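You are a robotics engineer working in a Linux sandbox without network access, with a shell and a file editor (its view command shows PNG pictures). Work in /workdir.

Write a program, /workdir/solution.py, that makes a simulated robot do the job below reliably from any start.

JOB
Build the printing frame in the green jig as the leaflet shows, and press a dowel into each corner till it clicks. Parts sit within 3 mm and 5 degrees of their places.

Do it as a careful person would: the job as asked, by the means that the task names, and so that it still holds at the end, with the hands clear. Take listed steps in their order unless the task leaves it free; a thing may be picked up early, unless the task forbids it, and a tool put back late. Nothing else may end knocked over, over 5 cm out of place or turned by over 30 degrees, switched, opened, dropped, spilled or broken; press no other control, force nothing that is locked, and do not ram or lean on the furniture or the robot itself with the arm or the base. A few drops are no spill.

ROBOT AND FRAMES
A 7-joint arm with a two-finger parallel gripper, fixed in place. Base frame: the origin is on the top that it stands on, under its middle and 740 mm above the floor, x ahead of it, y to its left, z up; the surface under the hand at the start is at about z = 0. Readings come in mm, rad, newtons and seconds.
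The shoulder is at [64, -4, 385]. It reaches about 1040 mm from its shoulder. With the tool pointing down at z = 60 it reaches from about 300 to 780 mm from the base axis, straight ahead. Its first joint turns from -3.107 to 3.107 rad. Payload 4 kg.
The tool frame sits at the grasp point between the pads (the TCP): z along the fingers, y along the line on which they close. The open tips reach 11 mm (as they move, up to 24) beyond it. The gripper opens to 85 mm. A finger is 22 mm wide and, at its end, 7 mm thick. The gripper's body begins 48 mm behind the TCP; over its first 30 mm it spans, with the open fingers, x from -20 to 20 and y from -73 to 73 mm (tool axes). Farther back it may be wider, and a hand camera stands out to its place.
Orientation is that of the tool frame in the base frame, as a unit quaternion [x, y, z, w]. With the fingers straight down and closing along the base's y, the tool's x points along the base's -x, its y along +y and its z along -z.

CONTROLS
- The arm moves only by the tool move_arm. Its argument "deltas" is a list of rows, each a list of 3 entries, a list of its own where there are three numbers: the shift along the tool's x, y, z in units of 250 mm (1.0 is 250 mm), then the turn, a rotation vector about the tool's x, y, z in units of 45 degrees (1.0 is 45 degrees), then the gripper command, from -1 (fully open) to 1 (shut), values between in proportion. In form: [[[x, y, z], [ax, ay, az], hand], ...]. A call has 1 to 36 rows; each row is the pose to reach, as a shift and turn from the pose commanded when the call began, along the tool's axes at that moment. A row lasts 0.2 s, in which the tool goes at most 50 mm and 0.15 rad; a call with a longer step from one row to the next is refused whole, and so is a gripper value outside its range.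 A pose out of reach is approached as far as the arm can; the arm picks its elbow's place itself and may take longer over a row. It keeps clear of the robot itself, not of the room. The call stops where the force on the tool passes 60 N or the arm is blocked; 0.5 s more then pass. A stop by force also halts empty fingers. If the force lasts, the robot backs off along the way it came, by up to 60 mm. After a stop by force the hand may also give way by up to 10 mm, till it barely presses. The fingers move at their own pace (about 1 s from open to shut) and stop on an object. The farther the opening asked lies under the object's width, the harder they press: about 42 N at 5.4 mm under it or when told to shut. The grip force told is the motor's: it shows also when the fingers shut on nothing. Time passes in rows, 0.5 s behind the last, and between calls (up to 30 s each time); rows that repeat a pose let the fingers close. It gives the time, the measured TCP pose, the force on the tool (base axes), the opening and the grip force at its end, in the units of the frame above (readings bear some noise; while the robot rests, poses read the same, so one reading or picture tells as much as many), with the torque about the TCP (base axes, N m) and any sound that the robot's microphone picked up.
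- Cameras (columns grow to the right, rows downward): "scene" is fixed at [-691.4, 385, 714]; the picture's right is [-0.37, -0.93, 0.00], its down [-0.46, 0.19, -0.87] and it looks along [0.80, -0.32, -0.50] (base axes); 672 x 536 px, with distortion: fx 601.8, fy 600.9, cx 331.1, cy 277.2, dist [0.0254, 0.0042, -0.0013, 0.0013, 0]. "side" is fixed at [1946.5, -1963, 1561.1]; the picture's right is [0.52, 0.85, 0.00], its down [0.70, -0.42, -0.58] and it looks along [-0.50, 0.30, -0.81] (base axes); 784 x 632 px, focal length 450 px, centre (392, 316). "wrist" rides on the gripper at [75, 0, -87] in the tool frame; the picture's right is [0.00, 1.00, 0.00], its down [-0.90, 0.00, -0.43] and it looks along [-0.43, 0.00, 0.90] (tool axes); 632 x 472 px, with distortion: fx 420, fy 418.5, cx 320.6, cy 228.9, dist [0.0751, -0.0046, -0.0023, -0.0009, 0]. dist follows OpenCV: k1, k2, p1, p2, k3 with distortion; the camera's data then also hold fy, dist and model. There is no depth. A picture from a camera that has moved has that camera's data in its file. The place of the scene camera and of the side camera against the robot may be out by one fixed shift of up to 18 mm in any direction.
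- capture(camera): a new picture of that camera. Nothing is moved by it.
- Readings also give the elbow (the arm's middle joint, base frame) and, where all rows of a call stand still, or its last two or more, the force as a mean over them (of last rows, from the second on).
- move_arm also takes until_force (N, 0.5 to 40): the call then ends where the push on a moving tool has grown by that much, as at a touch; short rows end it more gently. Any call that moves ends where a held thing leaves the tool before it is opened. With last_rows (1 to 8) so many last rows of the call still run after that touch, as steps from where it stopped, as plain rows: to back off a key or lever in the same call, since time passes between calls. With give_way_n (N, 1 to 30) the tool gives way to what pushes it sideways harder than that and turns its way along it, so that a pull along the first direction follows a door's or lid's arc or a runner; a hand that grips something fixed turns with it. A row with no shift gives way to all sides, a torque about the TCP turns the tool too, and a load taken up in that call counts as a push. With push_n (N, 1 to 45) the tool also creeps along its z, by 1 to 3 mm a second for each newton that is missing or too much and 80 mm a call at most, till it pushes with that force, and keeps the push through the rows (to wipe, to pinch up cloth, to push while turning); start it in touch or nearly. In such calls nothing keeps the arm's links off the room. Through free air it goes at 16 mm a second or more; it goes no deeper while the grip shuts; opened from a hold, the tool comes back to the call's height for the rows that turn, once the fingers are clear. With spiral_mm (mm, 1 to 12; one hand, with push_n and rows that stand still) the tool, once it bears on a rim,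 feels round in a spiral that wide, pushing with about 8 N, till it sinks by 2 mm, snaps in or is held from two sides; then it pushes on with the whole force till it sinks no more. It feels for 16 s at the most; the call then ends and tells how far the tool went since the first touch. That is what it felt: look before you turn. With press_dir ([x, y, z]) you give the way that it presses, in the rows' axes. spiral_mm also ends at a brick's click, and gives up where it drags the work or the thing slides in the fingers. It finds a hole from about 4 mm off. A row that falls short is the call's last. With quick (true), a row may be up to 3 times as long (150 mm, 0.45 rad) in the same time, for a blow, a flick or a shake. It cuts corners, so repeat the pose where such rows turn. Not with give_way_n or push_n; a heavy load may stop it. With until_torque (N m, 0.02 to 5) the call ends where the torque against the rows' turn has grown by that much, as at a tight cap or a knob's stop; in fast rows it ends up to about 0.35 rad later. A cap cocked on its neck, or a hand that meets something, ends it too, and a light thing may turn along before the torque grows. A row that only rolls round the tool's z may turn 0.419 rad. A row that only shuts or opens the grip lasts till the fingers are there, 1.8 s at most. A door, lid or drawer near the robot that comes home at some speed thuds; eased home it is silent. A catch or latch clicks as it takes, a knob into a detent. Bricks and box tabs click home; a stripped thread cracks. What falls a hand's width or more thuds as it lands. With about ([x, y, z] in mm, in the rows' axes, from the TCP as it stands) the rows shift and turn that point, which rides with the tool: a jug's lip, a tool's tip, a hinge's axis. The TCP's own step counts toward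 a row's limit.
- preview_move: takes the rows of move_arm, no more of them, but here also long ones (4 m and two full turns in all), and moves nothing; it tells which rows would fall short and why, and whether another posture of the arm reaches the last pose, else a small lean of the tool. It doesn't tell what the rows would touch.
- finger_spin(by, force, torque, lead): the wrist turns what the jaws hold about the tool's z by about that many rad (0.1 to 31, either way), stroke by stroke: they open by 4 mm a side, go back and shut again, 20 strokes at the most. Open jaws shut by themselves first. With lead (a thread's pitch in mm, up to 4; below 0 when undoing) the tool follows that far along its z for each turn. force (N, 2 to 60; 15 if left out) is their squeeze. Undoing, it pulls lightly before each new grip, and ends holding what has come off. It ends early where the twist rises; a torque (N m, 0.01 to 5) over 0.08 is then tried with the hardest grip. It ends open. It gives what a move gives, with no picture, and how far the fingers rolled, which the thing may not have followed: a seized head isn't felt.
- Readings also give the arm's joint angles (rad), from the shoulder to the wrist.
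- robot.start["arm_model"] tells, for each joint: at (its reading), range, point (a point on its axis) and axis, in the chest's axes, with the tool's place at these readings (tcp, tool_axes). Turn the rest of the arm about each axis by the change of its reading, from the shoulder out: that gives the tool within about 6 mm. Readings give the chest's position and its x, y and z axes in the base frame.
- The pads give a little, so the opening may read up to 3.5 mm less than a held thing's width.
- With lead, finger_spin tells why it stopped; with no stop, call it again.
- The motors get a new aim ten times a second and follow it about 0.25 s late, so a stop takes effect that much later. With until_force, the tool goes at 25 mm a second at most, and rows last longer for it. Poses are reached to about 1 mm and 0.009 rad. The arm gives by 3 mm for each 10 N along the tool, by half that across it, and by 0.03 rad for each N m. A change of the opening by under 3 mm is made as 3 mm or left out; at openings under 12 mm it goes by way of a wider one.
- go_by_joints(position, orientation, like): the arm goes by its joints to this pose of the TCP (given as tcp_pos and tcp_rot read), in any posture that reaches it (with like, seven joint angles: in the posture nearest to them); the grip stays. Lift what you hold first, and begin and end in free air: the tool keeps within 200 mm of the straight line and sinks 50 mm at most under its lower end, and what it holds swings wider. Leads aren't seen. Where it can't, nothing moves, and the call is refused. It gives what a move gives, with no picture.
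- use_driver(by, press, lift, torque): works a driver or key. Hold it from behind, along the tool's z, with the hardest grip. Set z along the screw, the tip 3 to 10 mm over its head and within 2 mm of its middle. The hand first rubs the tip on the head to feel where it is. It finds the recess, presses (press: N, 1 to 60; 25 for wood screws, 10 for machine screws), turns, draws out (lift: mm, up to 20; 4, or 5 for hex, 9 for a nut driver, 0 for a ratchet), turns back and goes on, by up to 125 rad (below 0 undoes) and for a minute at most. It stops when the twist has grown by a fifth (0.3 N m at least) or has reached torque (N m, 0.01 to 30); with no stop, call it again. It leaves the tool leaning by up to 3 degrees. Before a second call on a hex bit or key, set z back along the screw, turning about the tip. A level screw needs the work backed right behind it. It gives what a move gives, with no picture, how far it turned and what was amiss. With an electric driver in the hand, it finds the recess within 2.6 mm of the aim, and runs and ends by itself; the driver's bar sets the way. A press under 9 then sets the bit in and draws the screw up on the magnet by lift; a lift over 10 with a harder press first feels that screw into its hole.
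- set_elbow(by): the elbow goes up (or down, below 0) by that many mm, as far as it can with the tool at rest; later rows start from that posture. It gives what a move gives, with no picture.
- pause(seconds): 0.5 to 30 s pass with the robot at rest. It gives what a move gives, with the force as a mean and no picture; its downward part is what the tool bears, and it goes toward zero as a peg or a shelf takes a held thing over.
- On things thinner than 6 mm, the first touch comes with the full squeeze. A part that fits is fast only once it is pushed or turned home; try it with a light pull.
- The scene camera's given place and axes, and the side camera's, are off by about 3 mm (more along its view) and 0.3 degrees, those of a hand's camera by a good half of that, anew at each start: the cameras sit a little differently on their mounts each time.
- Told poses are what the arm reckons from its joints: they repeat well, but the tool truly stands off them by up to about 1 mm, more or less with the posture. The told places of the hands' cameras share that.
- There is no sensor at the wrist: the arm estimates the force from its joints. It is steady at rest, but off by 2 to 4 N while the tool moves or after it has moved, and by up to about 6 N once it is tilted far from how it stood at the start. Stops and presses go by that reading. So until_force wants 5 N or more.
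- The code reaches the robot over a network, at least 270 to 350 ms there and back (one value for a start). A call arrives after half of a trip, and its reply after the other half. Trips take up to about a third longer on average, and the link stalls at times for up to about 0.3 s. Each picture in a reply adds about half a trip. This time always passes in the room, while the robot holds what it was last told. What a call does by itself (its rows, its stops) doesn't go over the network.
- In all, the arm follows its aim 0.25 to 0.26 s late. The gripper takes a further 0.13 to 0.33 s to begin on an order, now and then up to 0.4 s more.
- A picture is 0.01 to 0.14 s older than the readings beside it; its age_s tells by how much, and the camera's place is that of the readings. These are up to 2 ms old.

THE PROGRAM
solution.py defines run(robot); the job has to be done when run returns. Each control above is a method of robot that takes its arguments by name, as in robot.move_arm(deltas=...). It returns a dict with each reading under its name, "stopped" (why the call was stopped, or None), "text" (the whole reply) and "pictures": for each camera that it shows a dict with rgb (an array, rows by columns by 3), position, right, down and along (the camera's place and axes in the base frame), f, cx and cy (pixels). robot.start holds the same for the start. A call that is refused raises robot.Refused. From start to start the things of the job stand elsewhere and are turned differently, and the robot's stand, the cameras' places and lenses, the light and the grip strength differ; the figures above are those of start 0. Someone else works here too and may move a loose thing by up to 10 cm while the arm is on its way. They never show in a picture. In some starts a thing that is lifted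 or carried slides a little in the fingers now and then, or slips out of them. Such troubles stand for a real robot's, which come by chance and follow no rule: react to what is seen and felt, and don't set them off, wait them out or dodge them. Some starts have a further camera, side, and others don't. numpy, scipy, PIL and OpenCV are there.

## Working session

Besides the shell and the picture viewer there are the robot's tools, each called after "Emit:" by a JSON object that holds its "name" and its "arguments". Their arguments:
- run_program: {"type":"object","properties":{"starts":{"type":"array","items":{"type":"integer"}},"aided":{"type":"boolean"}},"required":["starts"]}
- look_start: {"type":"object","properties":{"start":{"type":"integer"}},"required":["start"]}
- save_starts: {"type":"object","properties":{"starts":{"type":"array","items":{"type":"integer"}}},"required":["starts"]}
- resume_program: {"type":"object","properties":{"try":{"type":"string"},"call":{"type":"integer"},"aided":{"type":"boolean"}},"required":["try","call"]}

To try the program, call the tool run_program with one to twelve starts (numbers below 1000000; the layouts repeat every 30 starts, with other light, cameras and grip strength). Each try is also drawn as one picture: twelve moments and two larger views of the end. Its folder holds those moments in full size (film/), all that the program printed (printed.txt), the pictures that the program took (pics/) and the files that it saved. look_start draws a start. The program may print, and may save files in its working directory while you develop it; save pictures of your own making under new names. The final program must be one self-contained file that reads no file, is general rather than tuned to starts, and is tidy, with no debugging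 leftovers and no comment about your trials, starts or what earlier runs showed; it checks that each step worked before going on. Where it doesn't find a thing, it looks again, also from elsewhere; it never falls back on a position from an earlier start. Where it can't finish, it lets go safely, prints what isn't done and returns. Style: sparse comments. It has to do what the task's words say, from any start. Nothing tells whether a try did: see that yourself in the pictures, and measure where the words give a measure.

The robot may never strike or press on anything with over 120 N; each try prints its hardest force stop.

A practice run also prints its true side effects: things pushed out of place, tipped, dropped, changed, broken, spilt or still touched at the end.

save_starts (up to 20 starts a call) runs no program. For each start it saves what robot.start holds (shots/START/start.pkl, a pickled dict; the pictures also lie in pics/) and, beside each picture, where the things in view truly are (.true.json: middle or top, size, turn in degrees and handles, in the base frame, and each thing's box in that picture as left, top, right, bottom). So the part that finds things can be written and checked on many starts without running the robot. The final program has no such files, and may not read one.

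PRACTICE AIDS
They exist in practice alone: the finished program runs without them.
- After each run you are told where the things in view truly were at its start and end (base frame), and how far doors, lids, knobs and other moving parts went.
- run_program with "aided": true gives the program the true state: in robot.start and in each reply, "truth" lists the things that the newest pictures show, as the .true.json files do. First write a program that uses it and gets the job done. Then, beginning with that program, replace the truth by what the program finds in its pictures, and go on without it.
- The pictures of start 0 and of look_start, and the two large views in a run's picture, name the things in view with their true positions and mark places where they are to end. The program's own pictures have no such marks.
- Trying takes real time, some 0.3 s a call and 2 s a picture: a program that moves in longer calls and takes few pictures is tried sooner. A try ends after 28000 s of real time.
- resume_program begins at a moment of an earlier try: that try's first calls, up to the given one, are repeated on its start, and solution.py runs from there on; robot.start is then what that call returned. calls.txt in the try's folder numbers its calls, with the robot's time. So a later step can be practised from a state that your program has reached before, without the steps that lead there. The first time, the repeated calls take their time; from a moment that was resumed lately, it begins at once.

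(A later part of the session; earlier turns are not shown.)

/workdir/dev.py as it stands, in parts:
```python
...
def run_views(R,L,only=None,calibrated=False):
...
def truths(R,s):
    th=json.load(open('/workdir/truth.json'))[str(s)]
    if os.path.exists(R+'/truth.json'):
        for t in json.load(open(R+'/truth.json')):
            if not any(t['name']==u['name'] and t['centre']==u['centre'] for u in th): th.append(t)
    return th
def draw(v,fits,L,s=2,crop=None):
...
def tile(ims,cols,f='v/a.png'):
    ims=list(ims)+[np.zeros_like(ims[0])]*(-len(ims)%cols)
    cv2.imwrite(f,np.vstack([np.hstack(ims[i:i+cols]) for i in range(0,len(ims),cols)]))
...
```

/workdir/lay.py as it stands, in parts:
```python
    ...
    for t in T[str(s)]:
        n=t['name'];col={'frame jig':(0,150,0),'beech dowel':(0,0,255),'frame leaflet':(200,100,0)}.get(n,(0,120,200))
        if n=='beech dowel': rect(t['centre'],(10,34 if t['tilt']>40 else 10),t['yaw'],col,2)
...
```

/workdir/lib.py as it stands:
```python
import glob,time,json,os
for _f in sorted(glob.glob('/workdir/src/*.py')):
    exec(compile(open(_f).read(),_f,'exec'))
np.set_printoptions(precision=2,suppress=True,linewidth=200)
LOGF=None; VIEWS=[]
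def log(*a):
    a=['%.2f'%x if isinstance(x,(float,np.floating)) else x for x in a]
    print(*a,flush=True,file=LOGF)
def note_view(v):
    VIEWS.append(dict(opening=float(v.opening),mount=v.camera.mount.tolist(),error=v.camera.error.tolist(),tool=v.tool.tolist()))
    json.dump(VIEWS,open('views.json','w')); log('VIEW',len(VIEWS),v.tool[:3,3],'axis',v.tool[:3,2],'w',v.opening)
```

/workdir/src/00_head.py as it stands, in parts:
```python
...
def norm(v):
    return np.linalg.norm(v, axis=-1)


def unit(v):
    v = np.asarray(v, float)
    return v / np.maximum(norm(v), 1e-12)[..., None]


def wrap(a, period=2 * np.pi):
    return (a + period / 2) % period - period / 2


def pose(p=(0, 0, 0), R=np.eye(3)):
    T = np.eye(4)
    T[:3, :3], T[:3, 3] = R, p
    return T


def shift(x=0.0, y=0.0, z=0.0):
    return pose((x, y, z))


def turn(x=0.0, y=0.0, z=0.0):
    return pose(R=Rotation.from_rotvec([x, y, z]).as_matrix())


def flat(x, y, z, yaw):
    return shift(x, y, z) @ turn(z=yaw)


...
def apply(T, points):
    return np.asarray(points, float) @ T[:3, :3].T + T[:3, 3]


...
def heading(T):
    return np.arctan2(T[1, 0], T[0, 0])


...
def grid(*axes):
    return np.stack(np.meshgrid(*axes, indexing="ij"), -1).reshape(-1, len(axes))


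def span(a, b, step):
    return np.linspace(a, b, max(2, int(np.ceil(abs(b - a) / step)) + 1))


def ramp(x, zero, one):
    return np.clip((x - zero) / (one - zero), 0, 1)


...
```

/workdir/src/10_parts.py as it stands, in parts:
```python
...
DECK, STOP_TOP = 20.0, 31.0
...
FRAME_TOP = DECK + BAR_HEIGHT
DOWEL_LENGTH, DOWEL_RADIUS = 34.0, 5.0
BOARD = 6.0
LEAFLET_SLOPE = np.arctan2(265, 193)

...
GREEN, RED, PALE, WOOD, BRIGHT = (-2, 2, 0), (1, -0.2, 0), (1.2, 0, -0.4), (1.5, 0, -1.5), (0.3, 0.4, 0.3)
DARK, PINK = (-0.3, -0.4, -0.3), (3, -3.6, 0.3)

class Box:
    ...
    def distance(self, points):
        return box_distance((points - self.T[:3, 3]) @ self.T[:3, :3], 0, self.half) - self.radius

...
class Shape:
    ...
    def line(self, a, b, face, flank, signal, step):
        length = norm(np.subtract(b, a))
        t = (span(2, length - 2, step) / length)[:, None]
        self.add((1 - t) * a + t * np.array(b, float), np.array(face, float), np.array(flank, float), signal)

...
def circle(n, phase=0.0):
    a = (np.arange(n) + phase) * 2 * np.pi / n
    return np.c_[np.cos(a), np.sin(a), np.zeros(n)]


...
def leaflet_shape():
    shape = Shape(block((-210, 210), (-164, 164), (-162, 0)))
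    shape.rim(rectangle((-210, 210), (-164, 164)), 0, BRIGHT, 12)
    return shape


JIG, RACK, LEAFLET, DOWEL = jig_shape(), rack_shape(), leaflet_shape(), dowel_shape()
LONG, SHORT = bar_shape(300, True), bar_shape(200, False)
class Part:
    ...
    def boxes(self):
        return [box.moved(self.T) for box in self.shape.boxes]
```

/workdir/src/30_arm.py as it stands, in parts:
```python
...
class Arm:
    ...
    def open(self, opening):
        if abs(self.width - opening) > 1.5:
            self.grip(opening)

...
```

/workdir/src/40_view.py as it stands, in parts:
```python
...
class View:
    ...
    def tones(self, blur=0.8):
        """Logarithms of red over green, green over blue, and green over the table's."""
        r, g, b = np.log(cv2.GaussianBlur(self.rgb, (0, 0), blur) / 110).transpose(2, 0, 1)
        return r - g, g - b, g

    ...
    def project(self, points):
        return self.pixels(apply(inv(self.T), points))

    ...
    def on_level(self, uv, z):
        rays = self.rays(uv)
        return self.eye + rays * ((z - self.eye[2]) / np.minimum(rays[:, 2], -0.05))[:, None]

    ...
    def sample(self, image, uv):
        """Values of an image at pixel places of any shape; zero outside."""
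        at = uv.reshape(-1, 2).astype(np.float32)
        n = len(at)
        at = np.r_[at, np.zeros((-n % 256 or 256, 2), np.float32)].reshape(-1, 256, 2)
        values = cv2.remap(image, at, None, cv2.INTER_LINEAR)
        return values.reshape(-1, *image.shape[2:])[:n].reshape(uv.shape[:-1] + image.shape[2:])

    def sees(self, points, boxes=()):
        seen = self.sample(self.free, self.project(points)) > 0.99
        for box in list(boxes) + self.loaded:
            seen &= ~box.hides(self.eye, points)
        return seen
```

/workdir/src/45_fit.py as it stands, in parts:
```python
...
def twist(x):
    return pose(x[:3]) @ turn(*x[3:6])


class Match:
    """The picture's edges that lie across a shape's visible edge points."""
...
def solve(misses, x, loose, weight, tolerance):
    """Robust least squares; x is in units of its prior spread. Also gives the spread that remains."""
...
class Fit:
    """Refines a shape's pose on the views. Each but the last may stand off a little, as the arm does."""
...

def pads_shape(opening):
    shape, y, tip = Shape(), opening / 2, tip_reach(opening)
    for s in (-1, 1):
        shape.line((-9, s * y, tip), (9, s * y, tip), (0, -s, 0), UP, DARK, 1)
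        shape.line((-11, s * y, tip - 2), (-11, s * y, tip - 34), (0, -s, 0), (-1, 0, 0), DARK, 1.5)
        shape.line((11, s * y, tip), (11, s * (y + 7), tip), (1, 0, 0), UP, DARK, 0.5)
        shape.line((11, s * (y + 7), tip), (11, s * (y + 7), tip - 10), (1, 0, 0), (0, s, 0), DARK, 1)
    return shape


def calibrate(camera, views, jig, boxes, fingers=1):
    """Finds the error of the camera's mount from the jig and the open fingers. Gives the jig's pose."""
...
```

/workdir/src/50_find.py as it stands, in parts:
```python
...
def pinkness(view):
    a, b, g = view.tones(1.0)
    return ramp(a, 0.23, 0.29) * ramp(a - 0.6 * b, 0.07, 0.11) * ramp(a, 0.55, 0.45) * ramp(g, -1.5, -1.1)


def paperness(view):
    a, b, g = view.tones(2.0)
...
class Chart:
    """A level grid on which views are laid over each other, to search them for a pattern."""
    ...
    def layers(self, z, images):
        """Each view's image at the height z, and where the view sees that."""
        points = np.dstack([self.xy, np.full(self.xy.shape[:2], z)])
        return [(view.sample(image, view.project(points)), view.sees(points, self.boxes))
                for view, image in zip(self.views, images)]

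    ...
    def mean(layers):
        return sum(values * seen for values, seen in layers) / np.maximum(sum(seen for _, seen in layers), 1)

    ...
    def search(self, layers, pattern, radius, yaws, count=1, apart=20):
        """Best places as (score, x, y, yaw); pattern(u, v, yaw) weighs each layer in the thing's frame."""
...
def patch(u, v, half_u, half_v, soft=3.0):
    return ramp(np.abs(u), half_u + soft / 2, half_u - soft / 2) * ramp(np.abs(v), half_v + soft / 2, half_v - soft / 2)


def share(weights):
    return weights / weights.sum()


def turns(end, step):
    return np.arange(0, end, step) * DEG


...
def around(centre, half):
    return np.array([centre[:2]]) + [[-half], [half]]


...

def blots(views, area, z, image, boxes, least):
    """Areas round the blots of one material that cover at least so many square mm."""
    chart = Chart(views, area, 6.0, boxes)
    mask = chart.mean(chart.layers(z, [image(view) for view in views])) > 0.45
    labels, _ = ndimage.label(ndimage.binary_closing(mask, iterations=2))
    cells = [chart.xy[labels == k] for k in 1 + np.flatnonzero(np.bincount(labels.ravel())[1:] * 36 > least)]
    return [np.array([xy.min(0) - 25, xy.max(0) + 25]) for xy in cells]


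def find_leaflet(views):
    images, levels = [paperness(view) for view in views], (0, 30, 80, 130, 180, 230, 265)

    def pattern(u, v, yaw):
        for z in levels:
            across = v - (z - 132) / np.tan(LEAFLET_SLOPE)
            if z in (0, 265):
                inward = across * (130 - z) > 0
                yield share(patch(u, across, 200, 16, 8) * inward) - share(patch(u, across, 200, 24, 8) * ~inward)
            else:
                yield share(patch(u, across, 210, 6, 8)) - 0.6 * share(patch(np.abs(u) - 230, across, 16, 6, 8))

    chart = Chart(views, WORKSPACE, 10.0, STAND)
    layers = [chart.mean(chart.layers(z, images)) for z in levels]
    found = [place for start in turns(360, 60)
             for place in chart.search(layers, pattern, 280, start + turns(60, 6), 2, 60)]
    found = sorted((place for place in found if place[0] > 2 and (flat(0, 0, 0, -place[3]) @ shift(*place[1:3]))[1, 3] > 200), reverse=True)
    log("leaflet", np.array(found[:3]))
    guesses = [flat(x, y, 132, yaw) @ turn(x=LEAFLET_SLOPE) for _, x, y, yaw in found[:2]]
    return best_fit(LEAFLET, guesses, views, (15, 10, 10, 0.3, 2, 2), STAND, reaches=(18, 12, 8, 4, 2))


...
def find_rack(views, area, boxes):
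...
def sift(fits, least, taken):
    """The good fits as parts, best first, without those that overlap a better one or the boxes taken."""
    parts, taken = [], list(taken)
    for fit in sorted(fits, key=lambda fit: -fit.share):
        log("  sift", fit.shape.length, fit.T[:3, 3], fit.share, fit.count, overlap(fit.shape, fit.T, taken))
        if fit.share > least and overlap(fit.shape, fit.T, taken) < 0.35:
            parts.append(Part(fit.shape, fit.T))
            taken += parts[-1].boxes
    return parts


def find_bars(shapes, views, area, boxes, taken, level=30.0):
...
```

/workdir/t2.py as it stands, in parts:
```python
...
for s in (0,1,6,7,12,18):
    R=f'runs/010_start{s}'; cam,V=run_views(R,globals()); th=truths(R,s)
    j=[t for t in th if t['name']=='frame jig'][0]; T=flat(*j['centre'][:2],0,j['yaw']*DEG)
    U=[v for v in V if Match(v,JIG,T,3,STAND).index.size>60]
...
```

View /workdir/v/a.png

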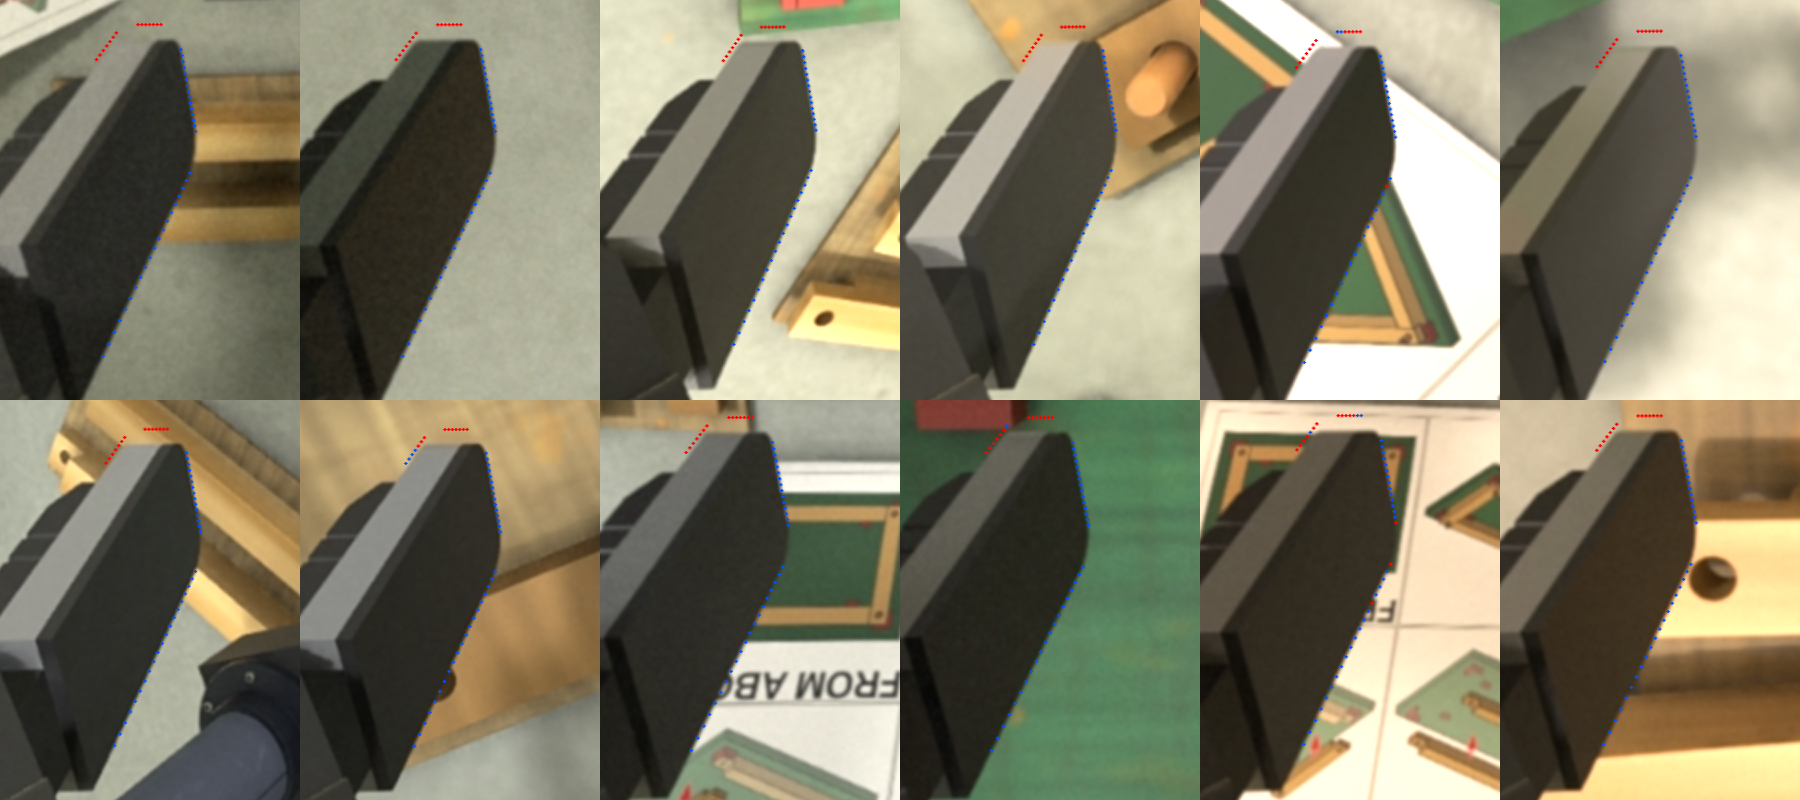

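```bash
cd /workdir; python3 - <<'E'
s=open('/workdir/src/45_fit.py').read()
a=s.index('def pads_shape')
s=s[:a]+'''def calibrate(camera, views, jig, boxes):
    """Finds the error of the camera's mount from views of the jig. Gives the jig's pose."""
    loose = np.r_[2, 2, 2, [0.15 * DEG] * 3, 5, 5, 0.4, 0.05 * DEG, 0.05 * DEG, 2 * DEG,
                  np.tile([0.4] * 3 + [0.03 * DEG] * 3, len(views))]
    x = np.zeros(len(loose))

    def poses(x):
        camera.error = twist(x)
        return [jig @ twist(x[6:]) @ twist(off) for off in x[12:].reshape(-1, 6)]

    def misses(x):
        return np.concatenate([m.misses(T) for m, T in zip(matches, poses(x))])

    for reach in (5, 3, 2, 1.2, 0.8):
        matches = [Match(view, JIG, T, reach, boxes) for view, T in zip(views, poses(x * loose))]
        weight, width = (np.concatenate([getattr(m, name) for m in matches]) for name in ("weight", "width"))
        x, _ = solve(misses, x, loose, weight, 0.4 * width)
    camera.error = twist(x * loose)
    log("camera", (x * loose)[:3], np.degrees(x * loose)[3:6])
    return jig @ twist((x * loose)[6:])

'''
open('/workdir/src/45_fit.py','w').write(s)
s=open('/workdir/src/10_parts.py').read()
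s=s.replace("LEAFLET_SLOPE = np.arctan2(265, 193)","LEAFLET_SLOPE = 55 * DEG").replace("(-164, 164), (-162, 0)","(-157, 157), (-162, 0)").replace("(-210, 210), (-164, 164))","(-210, 210), (-157, 157))")
s=s.replace("DARK, PINK = (-0.3, -0.4, -0.3), (3, -3.6, 0.3)","PINK = (3, -3.6, 0.3)")
open('/workdir/src/10_parts.py','w').write(s)
s=open('/workdir/src/50_find.py').read()
s=s.replace("(z - 132)","(z - 136)").replace("flat(x, y, 132, yaw)","flat(x, y, 136, yaw)").replace("(15, 10, 10, 0.3, 2, 2)","(15, 6, 10, 0.3, 2, 2)")
s+='''def ground(xy, boxes):
    """Height of the top of whatever lies at these places."""
    height = np.zeros(len(xy))
    for box in boxes:
        top = box.T[2, 3] + np.abs(box.T[2, :3]) @ box.half + box.radius
        over = box.distance(np.c_[xy, np.full(len(xy), box.T[2, 3])]) < 0
        height[over] = np.maximum(height[over], top)
    return height


def lying(x, y, z, yaw, slope=0.0):
    """Pose of a dowel whose axis points along yaw; its x axis points down."""
    return flat(x, y, z, yaw) @ turn(y=np.pi / 2 - slope)


def resting(x, y, yaw, boxes):
    """How a dowel comes to rest at this place."""
    s = span(-16.5, 16.5, 1.5)
    height = ground(np.array([x, y]) + s[:, None] * (np.cos(yaw), np.sin(yaw)), boxes)
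    slopes = np.arange(-40, 41) * DEG
    middles = (height - np.tan(slopes)[:, None] * s).max(1) + DOWEL_RADIUS / np.cos(slopes)
    return lying(x, y, middles.min(), yaw, slopes[middles.argmin()])


def pink_share(T, views, boxes):
    """How pink the dowel's visible middle is."""
    axis = apply(T, span(-13, 13, 2.6)[:, None] * UP)
    values = []
    for view in views:
        points = axis + 4 * unit(view.eye - axis)
        values += view.sample(pinkness(view), view.project(points))[view.sees(points, boxes)].tolist()
    return np.sum(values) / max(len(values), 6)


def dowel_places(view, area, boxes):
    """Points at the table's height behind which the view shows something like a dowel, with its heading."""
    def pattern(u, v, yaw):
        body = patch(u, v, 17, 4.5, 1.5)
        return [share(body) - 0.45 * share(patch(u, v, 22, 11, 1.5) - patch(u, v, 18, 6.5, 1.5))]

    places = []
    for part in blots([view], area, 8, pinkness, boxes, 60, 3.0):
        chart = Chart([view], part, 1.5, boxes)
        found = chart.search([chart.mean(chart.layers(8, [pinkness(view)]))], pattern, 26, turns(180, 6), 6, 14)
        places += [(np.array([x, y, 8]), yaw) for score, x, y, yaw in found if score > 0.3]
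    return places


def fit_dowel(T, views, boxes, loose=(1.5, 4, 4, 12, 5, 0.01)):
    fit = Fit(DOWEL, T, views, loose, boxes, (4, 3, 2, 1.5, 1))
    fit.share = min(fit.share + 0.3, 1) * pink_share(fit.T, views, boxes)
    return fit


def find_dowels(views, area, screens, boxes, sockets):
    """Dowels that lie on the boxes or the table, or stand in the sockets."""
    guesses = [T for T in sockets if pink_share(T, views, screens + boxes[:0]) > 0.6]
    fits = [fit_dowel(T, views, screens + boxes, (0.7, 0.7, 3, 2, 2, 0.01)) for T in guesses]
    guesses = []
    for view in views[-2:]:
        for point, yaw in dowel_places(view, area, screens):
            for z in np.array([0, BOARD, DECK, FRAME_TOP]) + DOWEL_RADIUS:
                x, y, _ = point + (view.eye - point) * (z - 8) / (view.eye[2] - 8)
                for T in (resting(x, y, yaw, boxes), lying(x, y, z, yaw)):
                    supported = z - DOWEL_RADIUS in ground((x, y) + 5 * circle(8)[:, :2], boxes)
                    if supported and abs(T[2, 3] - z) < 4 and all(
                            norm(T[:3, 3] - G[:3, 3]) > 2 or abs(T[:3, 2] @ G[:3, 2]) < 0.99 for G in guesses):
                        guesses.append(T)
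    fits += [fit_dowel(T, views, screens + boxes) for T in guesses]
    return sift(fits, 0.5, [])

'''
s=s.replace('''def blots(views, area, z, image, boxes, least):''','''def blots(views, area, z, image, boxes, least, step=6.0):''').replace("Chart(views, area, 6.0, boxes)","Chart(views, area, step, boxes)").replace("[1:] * 36 > least","[1:] * step ** 2 > least")
s=s.replace("screens + boxes[:0]","screens")
s=s.replace("parts.append(Part(fit.shape, fit.T))","parts.append(Part(fit.shape, fit.T))\n            parts[-1].fit = fit")
open('/workdir/src/50_find.py','w').write(s)
E
cat > t3.py <<'E'
exec(open('lib.py').read()); exec(open('dev.py').read()); log=lambda *a:None
ims=[]
for s in (0,1,6,7,12,18):
    R=f'runs/010_start{s}'; cam,V=run_views(R,globals()); th=truths(R,s)
    j=[t for t in th if t['name']=='frame jig'][0]; T=flat(*j['centre'][:2],0,j['yaw']*DEG)
    J=Part(JIG,calibrate(cam,V[:9],T,STAND))
    D=[t for t in th if t['name']=='beech dowel']; c=np.mean([t['centre'] for t in D],0)
    rk=Part(RACK,find_rack(V[10:13],around(c,300),STAND).T)
    bars=find_bars([SHORT],V[10:13],around(c,400),STAND,rk.boxes)[:2]
    B=J.boxes+rk.boxes+[b for p in bars for b in p.boxes]
    so=[rk.T@shift(0,y,23) for y in (-75,-25,25,75)]
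    def rep(P,DD):
        o=[]
        for p in P:
            t=min(DD,key=lambda t:norm(t['centre']-p.at)); ax=p.T[:3,2]
            o.append('%s %.0f %.0f/%.0f s%.2f'%(np.round(p.at-t['centre'],1),wrap(np.arctan2(ax[1],ax[0])/DEG-t['yaw']-90,180),abs(np.degrees(np.arcsin(ax[2]))),abs(t['tilt']-90),p.fit.share))
        return o
    t=time.time();P=find_dowels(V[11:13],around(c,300),STAND,B,so); print(s,len(bars),'%.1fs'%(time.time()-t),rep(P,D))
    for k,t in enumerate(D[:4]):
        W=V[13+2*k:15+2*k]; P=find_dowels(W,around(t['centre'],40),STAND,B,so); P=sorted(P,key=lambda p:norm(p.at-t['centre']))[:1]; print('    ',rep(P,D))
        for w in W: ims.append(draw(w,[(DOWEL,p.fit) for p in P],globals(),2,230) if P else np.zeros((230,230,3),np.uint8))
tile([cv2.resize(i,(230,230)) for i in ims],8)
E
python3 t3.py
```

```text
0 2 1.4s ['[ 0.7 -2.6 -4. ] 0 2/0 s0.94', '[ 0.9 -2.6 -1.1] 2 8/0 s0.93']
     ['[ 1.3 -1.4 -2.1] 0 1/0 s0.89']
     []
     ['[-0.8 -0.7 -1.1] -0 0/0 s0.73']
     []
1 2 0.7s ['[ 1.3  1.3 -1.2] 53 88/90 s0.79']
     ['[ 0.6  1.9 -3. ] -31 87/90 s0.96']
     ['[ 0.5  1.3 -1.2] -13 88/90 s0.69']
     []
     []
6 2 0.8s ['[-0.6  1.6 -0.4] 0 3/0 s0.97', '[-1.   1.4 -1. ] 14 12/10 s0.97', '[-0.9  2.4 -1.5] 1 3/0 s0.84', '[-0.3  0.3  0.6] -0 1/0 s0.51']
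     []
     ['[-0.6  1.2 -1.4] 14 10/10 s0.93']
     ['[-0.4  1.3 -0.3] 1 3/0 s0.94']
     ['[-0.9  1.1 -1.4] 0 0/0 s0.80']
7 2 0.9s ['[ 1.  -0.  -0.8] -0 1/0 s1.00', '[ 0.9  0.  -1.4] -0 1/0 s1.00', '[-0.2  0.9 -2.8] -0 4/0 s0.85', '[ 0.6 -0.8 -1.2] -0 4/0 s0.68']
     ['[ 0.1 -0.1 -0.1] 0 0/0 s0.94']
     ['[-0.3  0.2 -1.4] -1 0/0 s0.74']
     ['[-0.5 -0.  -1.8] -0 2/0 s1.00']
     ['[-1.1  1.  -2.9] -0 0/0 s0.93']
12 2 0.9s ['[ 0.7 -1.  -1.9] -55 19/16 s0.93', '[0.1 0.5 0.4] 3 4/0 s0.79']
     ['[0.5 0.5 0.4] 0 1/0 s0.75']
     []
     []
     ['[ 0.2  0.5 -1.2] -55 14/16 s0.96']
18 2 0.9s ['[ 1.1 -1.5 -1.5] 1 7/0 s0.99', '[ 0.2 -1.4 -1.4] 1 3/0 s0.96', '[ 0.7 -1.2 -0.4] 5 5/0 s0.96', '[ 0.5  1.  -0.9] -0 3/0 s0.92']
     ['[ 0.4 -1.  -1.6] 1 1/0 s1.00']
     ['[ 0.8 -0.7 -0.7] 5 2/0 s1.00']
     ['[ 0.1 -0.6 -0.8] 1 2/0 s0.97']
     ['[0.6 0.4 0.6] 0 3/0 s0.68']
```

View /workdir/v/a.png

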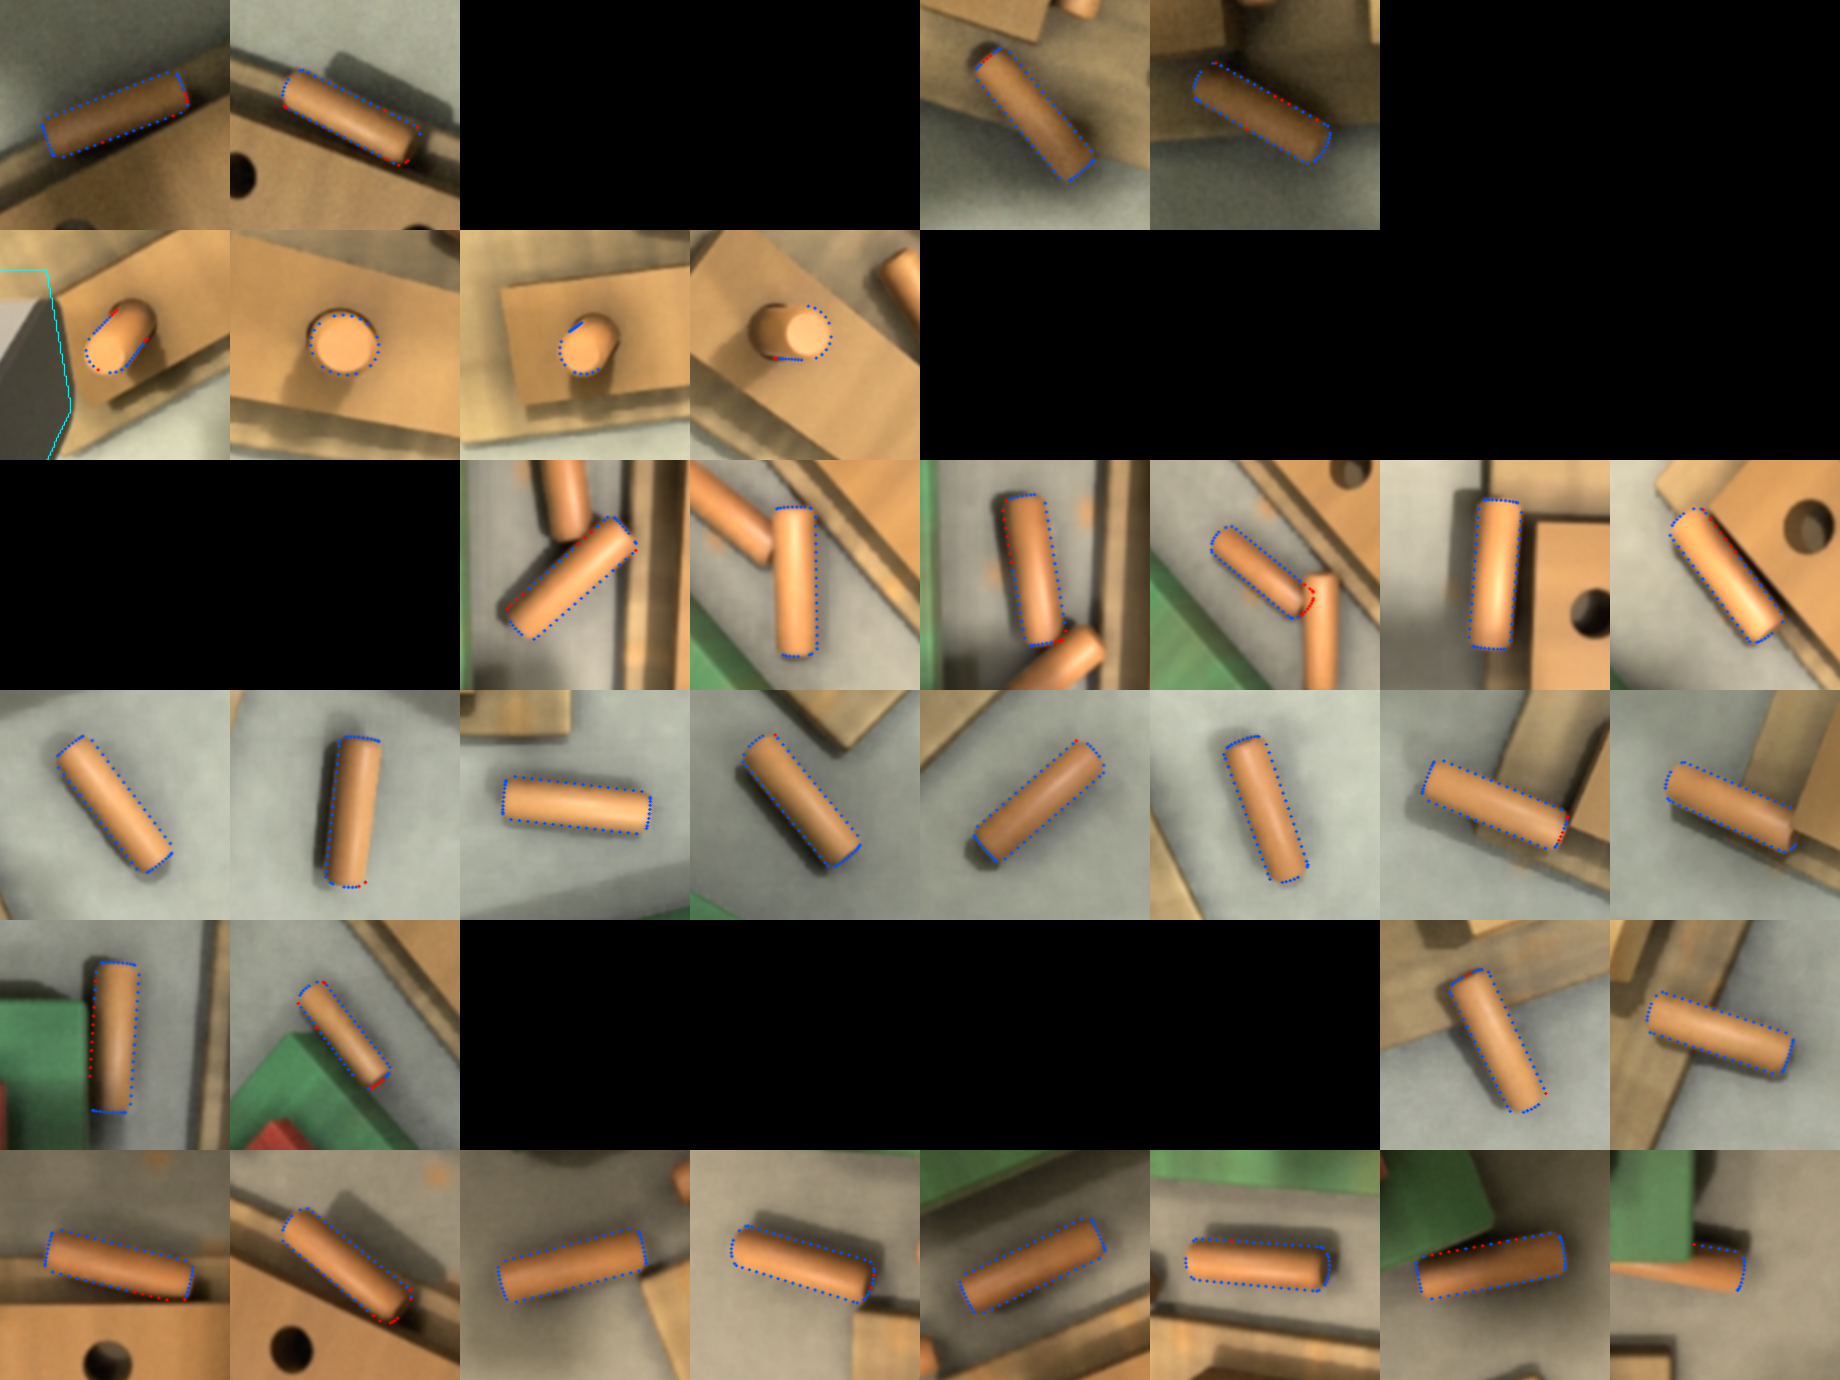

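```bash
cd /workdir; cat > t4.py <<'E'
exec(open('lib.py').read()); exec(open('dev.py').read()); log=lambda *a:None
ims=[]
for s,ks in ((0,(1,3)),(1,(0,2,3)),(6,(0,)),(12,(1,2))):
    R=f'runs/010_start{s}'; cam,V=run_views(R,globals(),None,True); th=truths(R,s)
    D=[t for t in th if t['name']=='beech dowel']; print(s,[t['centre'] for t in D])
    for k in ks:
        for v in V[13+2*k:15+2*k]:
            c=tuple(map(float,v.project(np.array(D[k]['centre'],float))))
            a,b,g=v.tones(1.); 
            try: i=(int(c[1]),int(c[0])); print('   ',k,'%.2f %.2f %.2f'%(a[i],b[i],g[i]),pinkness(v)[i])
            except Exception as e: print(c)
            ims.append(cv2.getRectSubPix(np.clip(v.rgb*1.2,0,255).astype(np.uint8)[...,::-1],(200,200),c)); ims.append(cv2.getRectSubPix(cv2.cvtColor((pinkness(v)*255).astype(np.uint8),8),(200,200),c))
tile(ims,8)
E
python3 t4.py
```

```text
0 [[513.0, 187.0, 11.0], [540.0, 345.0, 11.0], [559.0, 133.0, 11.0], [557.0, 174.0, 11.0]]
    1 0.33 0.39 -0.49 0.6786378
    1 0.35 0.50 -0.47 0.0
    3 0.34 0.34 -0.30 1.0
    3 0.34 0.33 -0.24 1.0
1 [[668.0, -211.0, 11.0], [707.0, -182.0, 11.0], [565.0, -236.0, 11.0], [719.0, -145.0, 23.0]]
    0 0.30 0.27 0.03 1.0
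    0 0.30 0.28 0.06 1.0
    2 0.29 0.29 0.17 0.97027797
    2 0.30 0.29 0.09 1.0
    3 0.29 0.31 0.10 0.8724073
    3 0.37 0.52 -0.74 0.0
6 [[578.0, 176.0, 5.0], [524.0, 257.0, 8.0], [522.0, 283.0, 5.0], [543.0, 389.0, 11.0]]
    0 0.24 0.32 0.30 0.0
    0 0.29 0.33 0.23 0.661823
12 [[506.0, 356.0, 5.0], [583.0, 325.0, 11.0], [549.0, 184.0, 11.0], [652.0, 159.0, 9.0]]
    1 0.30 0.32 0.11 0.90535414
    1 0.32 0.40 0.09 0.40881988
    2 0.31 0.32 0.19 1.0
    2 0.34 0.36 -0.04 1.0
```

View /workdir/v/a.png

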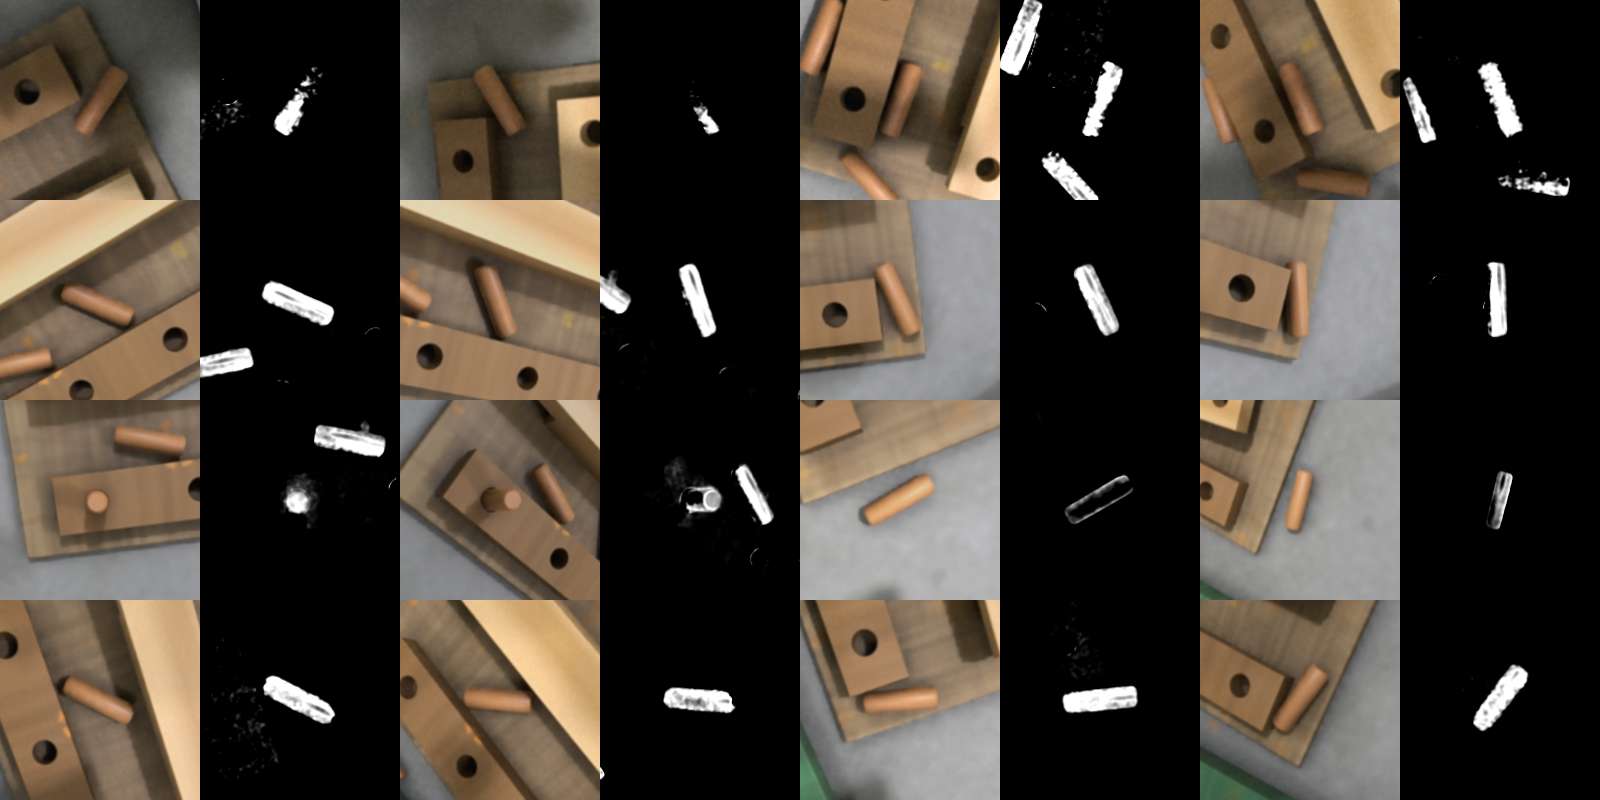

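```bash
cd /workdir; cat > t4.py <<'E'
exec(open('lib.py').read()); exec(open('dev.py').read()); log=lambda *a:None
X=[];Y=[];rng=np.random.default_rng(0)
def take(v,D):
    a,b,g=v.tones(1.2); F=np.dstack([a,b,g]); pos=np.zeros(a.shape,np.uint8); ign=pos.copy()
    for t in D:
        T=lying(*t['centre'],(t['yaw']+90)*DEG) if abs(t['tilt']-90)<3 else None
        c=np.array(t['centre'],float); s=420/norm(c-v.eye)
        cv2.circle(ign,tuple(np.clip(v.project(c),-999,2000).astype(int).tolist()),int(24*s),1,-1)
        if T is not None and v.sees(apply(T,[(-5,0,-12),(-5,0,12)]),[]).all() and unit(v.eye-c)[2]>.9:
            p=v.project(apply(T,[(0,0,-12),(0,0,12)])).round().astype(int); cv2.line(pos,tuple(p[0].tolist()),tuple(p[1].tolist()),1,max(1,int(3*s)))
    uv=grid(np.arange(472),np.arange(632))[:,::-1]; near=(np.min([norm(v.on_level(uv[::1],10)[:,:2]-t['centre'][:2]) for t in D],0)<130).reshape(472,632)
    P=F[(pos>0)&(v.free>0)]; N=F[(ign==0)&(v.free>0)&(a>.15)&(a<.5)&near]
    if len(P): X.append(P[rng.integers(len(P),size=200)]); Y.append(np.ones(200))
    if len(N): X.append(N[rng.integers(len(N),size=1000)]); Y.append(np.zeros(1000))
for s in (0,1,6,7,12,18):
    R=f'runs/010_start{s}'; cam,V=run_views(R,globals(),None,True); th=truths(R,s); D=[t for t in th if t['name']=='beech dowel']
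    for v in V[11:]: take(v,D)
X=np.concatenate(X);Y=np.concatenate(Y); np.savez('px.npz',X=X,Y=Y)
ims=[]
for lo,hi in ((-3,-1),(-1,-.6),(-.6,-.3),(-.3,0),(0,.25),(.25,2)):
    im=np.full((500,600,3),255,np.uint8); k=(X[:,2]>lo)&(X[:,2]<=hi)
    for x,y in zip(X[k],Y[k]):
        if y==0: cv2.circle(im,(int(x[1]*700),int(500-(x[0]-.1)*1200)),1,(200,120,0),-1)
    for x,y in zip(X[k],Y[k]):
        if y==1: cv2.circle(im,(int(x[1]*700),int(500-(x[0]-.1)*1200)),0,(0,0,255),-1)
    for a in (.2,.3,.4): cv2.line(im,(0,int(500-(a-.1)*1200)),(600,int(500-(a-.1)*1200)),(0,0,0))
    for b in (.2,.4,.6): cv2.line(im,(int(b*700),0),(int(b*700),500),(0,0,0))
    cv2.putText(im,f'g {lo}..{hi}',(5,20),0,.7,(0,0,0),2); ims.append(im)
tile(ims,3)
A=np.c_[X,np.ones(len(X))]; w=np.zeros(4); W=np.where(Y>0,3,1)
for i in range(30):
    p=1/(1+np.exp(-A@w)); w+=np.linalg.solve(A.T@(A*(W*p*(1-p))[:,None])+1e-3*np.eye(4),A.T@(W*(Y-p)))
print(w,w/w[0]*100,(p[Y>0]>.5).mean(),(p[Y==0]>.5).mean())
E
python3 t4.py
```

```text
[111.66 -17.36   8.93 -24.34] [100.   -15.54   7.99 -21.8 ] 0.9790909090909091 0.0049833333333333335
```

View /workdir/v/a.png

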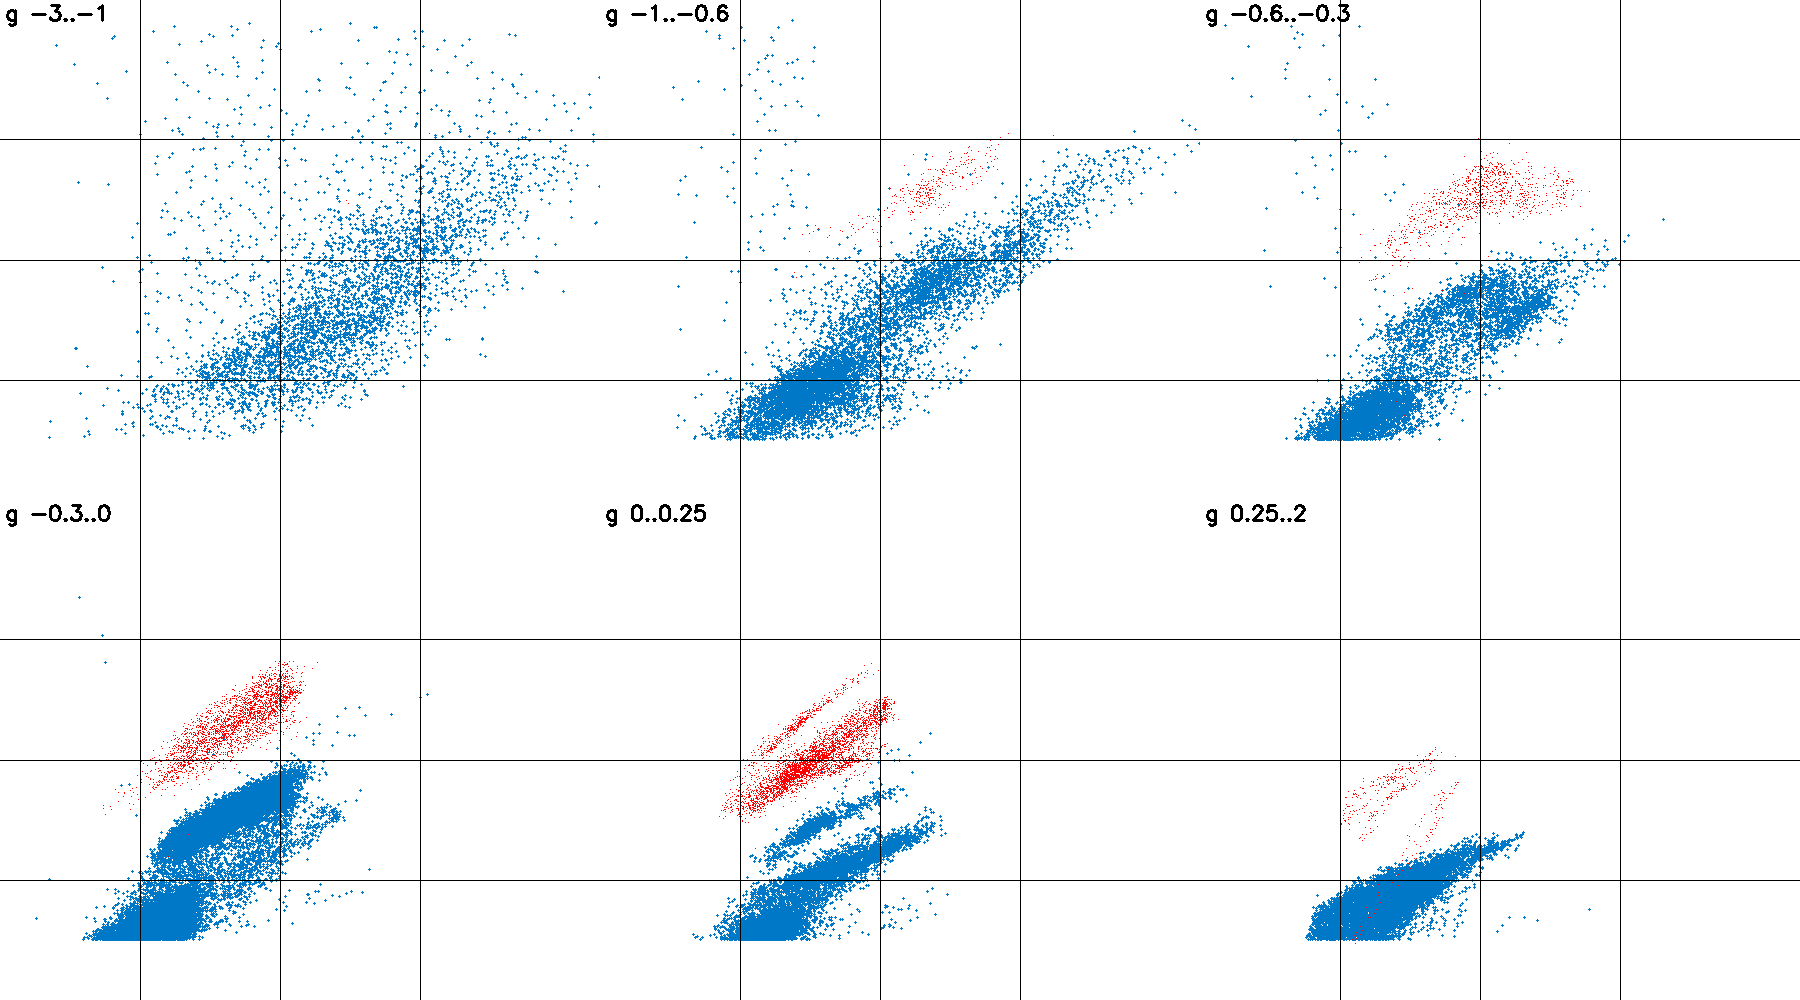

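```bash
cd /workdir; python3 - <<'E'
s=open('/workdir/src/50_find.py').read()
s=s.replace('''    a, b, g = view.tones(1.0)
    return ramp(a, 0.23, 0.29) * ramp(a - 0.6 * b, 0.07, 0.11) * ramp(a, 0.55, 0.45) * ramp(g, -1.5, -1.1)
''','''    a, b, g = view.tones(1.0)
    pink = ramp(a - 0.25 * b + 0.03 * g, 0.18, 0.215) * ramp(a, 0.55, 0.45) * ramp(g, -1.6, -1.2) * ramp(b, 0.08, 0.14)
    filled = cv2.morphologyEx(pink, cv2.MORPH_CLOSE, cv2.getStructuringElement(cv2.MORPH_ELLIPSE, (25, 25)))
    return np.where(view.raw[..., 0] > 225, filled, pink)
''')
s=s.replace("supported = z - DOWEL_RADIUS in ground((x, y) + 5 * circle(8)[:, :2], boxes)","supported = np.abs(ground((x, y) + 5 * circle(8)[:, :2], boxes) + DOWEL_RADIUS - z).min() < 2.5")
open('/workdir/src/50_find.py','w').write(s)
E
python3 t3.py
```

```text
0 2 1.7s ['[ 0.6 -1.8  0.3] 2 9/0 s1.00', '[ 0.7  0.2 -1.2] -1 5/0 s1.00', '[ 0.1 -1.1  1.4] -3 12/0 s1.00', '[ 0.9 -0.6 -0.5] 2 5/0 s0.92', '[-2.   5.4  7.3] 2 5/0 s0.75', '[-3.9 10.6 15.1] -11 16/0 s0.51']
     ['[ 0.9 -1.6  0.5] 1 12/0 s0.98']
     ['[-0.3 -0.4  0.3] 0 0/0 s0.94']
     ['[-0.4 -0.7 -0.2] 0 1/0 s0.99']
     ['[-0.   0.1 -0.2] 1 0/0 s1.00']
1 2 1.3s ['[ 1.3  1.3 -1.2] 53 88/90 s1.00', '[ 0.6  0.9 -0.5] -3 0/0 s1.00', '[ 0.5  1.2 -0.9] 1 4/0 s1.00', '[ 0.2  0.6 -1.5] -5 7/0 s1.00', '[ 3.4  3.  10.1] -7 2/0 s0.50']
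     ['[-0.1  0.8 -1.3] -3 0/0 s1.00']
     ['[ 0.   0.3 -1.5] 2 1/0 s1.00']
     ['[-0.2 -0.2 -0.2] -9 10/0 s1.00']
     ['[ 1.   1.2 -0.8] 62 88/90 s1.00']
6 2 0.9s ['[-0.6  1.6 -0.4] 0 3/0 s1.00', '[-1.   1.4 -1. ] 14 12/10 s1.00', '[-0.9  2.4 -1.5] 1 3/0 s1.00', '[-0.3  0.3  0.6] -0 1/0 s0.99']
     ['[-0.2  0.1  0.6] -0 0/0 s1.00']
     ['[-0.6  1.2 -1.4] 14 10/10 s1.00']
     ['[-0.4  1.3 -0.3] 1 3/0 s1.00']
     ['[-0.9  1.1 -1.4] 0 0/0 s1.00']
7 2 0.7s ['[-0.2  0.9 -2.8] -0 4/0 s1.00', '[ 1.  -0.  -0.8] -0 1/0 s1.00', '[ 0.9  0.  -1.4] -0 1/0 s1.00', '[ 0.6 -0.9 -1.2] -0 4/0 s0.93']
     ['[ 0.1 -0.1 -0.1] 0 0/0 s1.00']
     ['[-0.3  0.2 -1.4] -1 0/0 s0.99']
     ['[-0.5 -0.  -1.8] -0 2/0 s1.00']
     ['[-1.2  1.  -3. ] -0 0/0 s1.00']
12 2 0.8s ['[ 0.  -0.4  0.6] -0 6/0 s1.00', '[-0.4  0.3  0.2] -1 7/0 s1.00', '[ 0.8 -1.  -1.9] -55 19/16 s1.00', '[0.1 0.6 0.4] 3 4/0 s0.95']
     ['[0.5 0.5 0.4] 0 1/0 s0.92']
     ['[-1.2  1.1  0.5] 0 15/0 s0.98']
     ['[ 0.1  0.5 -0.5] -1 2/0 s1.00']
     ['[ 0.2  0.5 -1.2] -55 15/16 s1.00']
18 2 1.3s ['[ 0.2 -1.4 -1.4] 1 3/0 s1.00', '[ 1.1 -1.5 -1.5] 1 7/0 s1.00', '[ 0.7 -1.2 -0.4] 5 5/0 s1.00', '[ 0.5  1.  -0.9] -0 3/0 s0.95']
     ['[ 0.4 -1.  -1.6] 1 1/0 s1.00']
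     ['[ 0.8 -0.7 -0.7] 5 2/0 s1.00']
     ['[ 0.1 -0.6 -0.8] 1 2/0 s1.00']
     ['[0.6 0.5 0.3] 0 1/0 s0.88']
```

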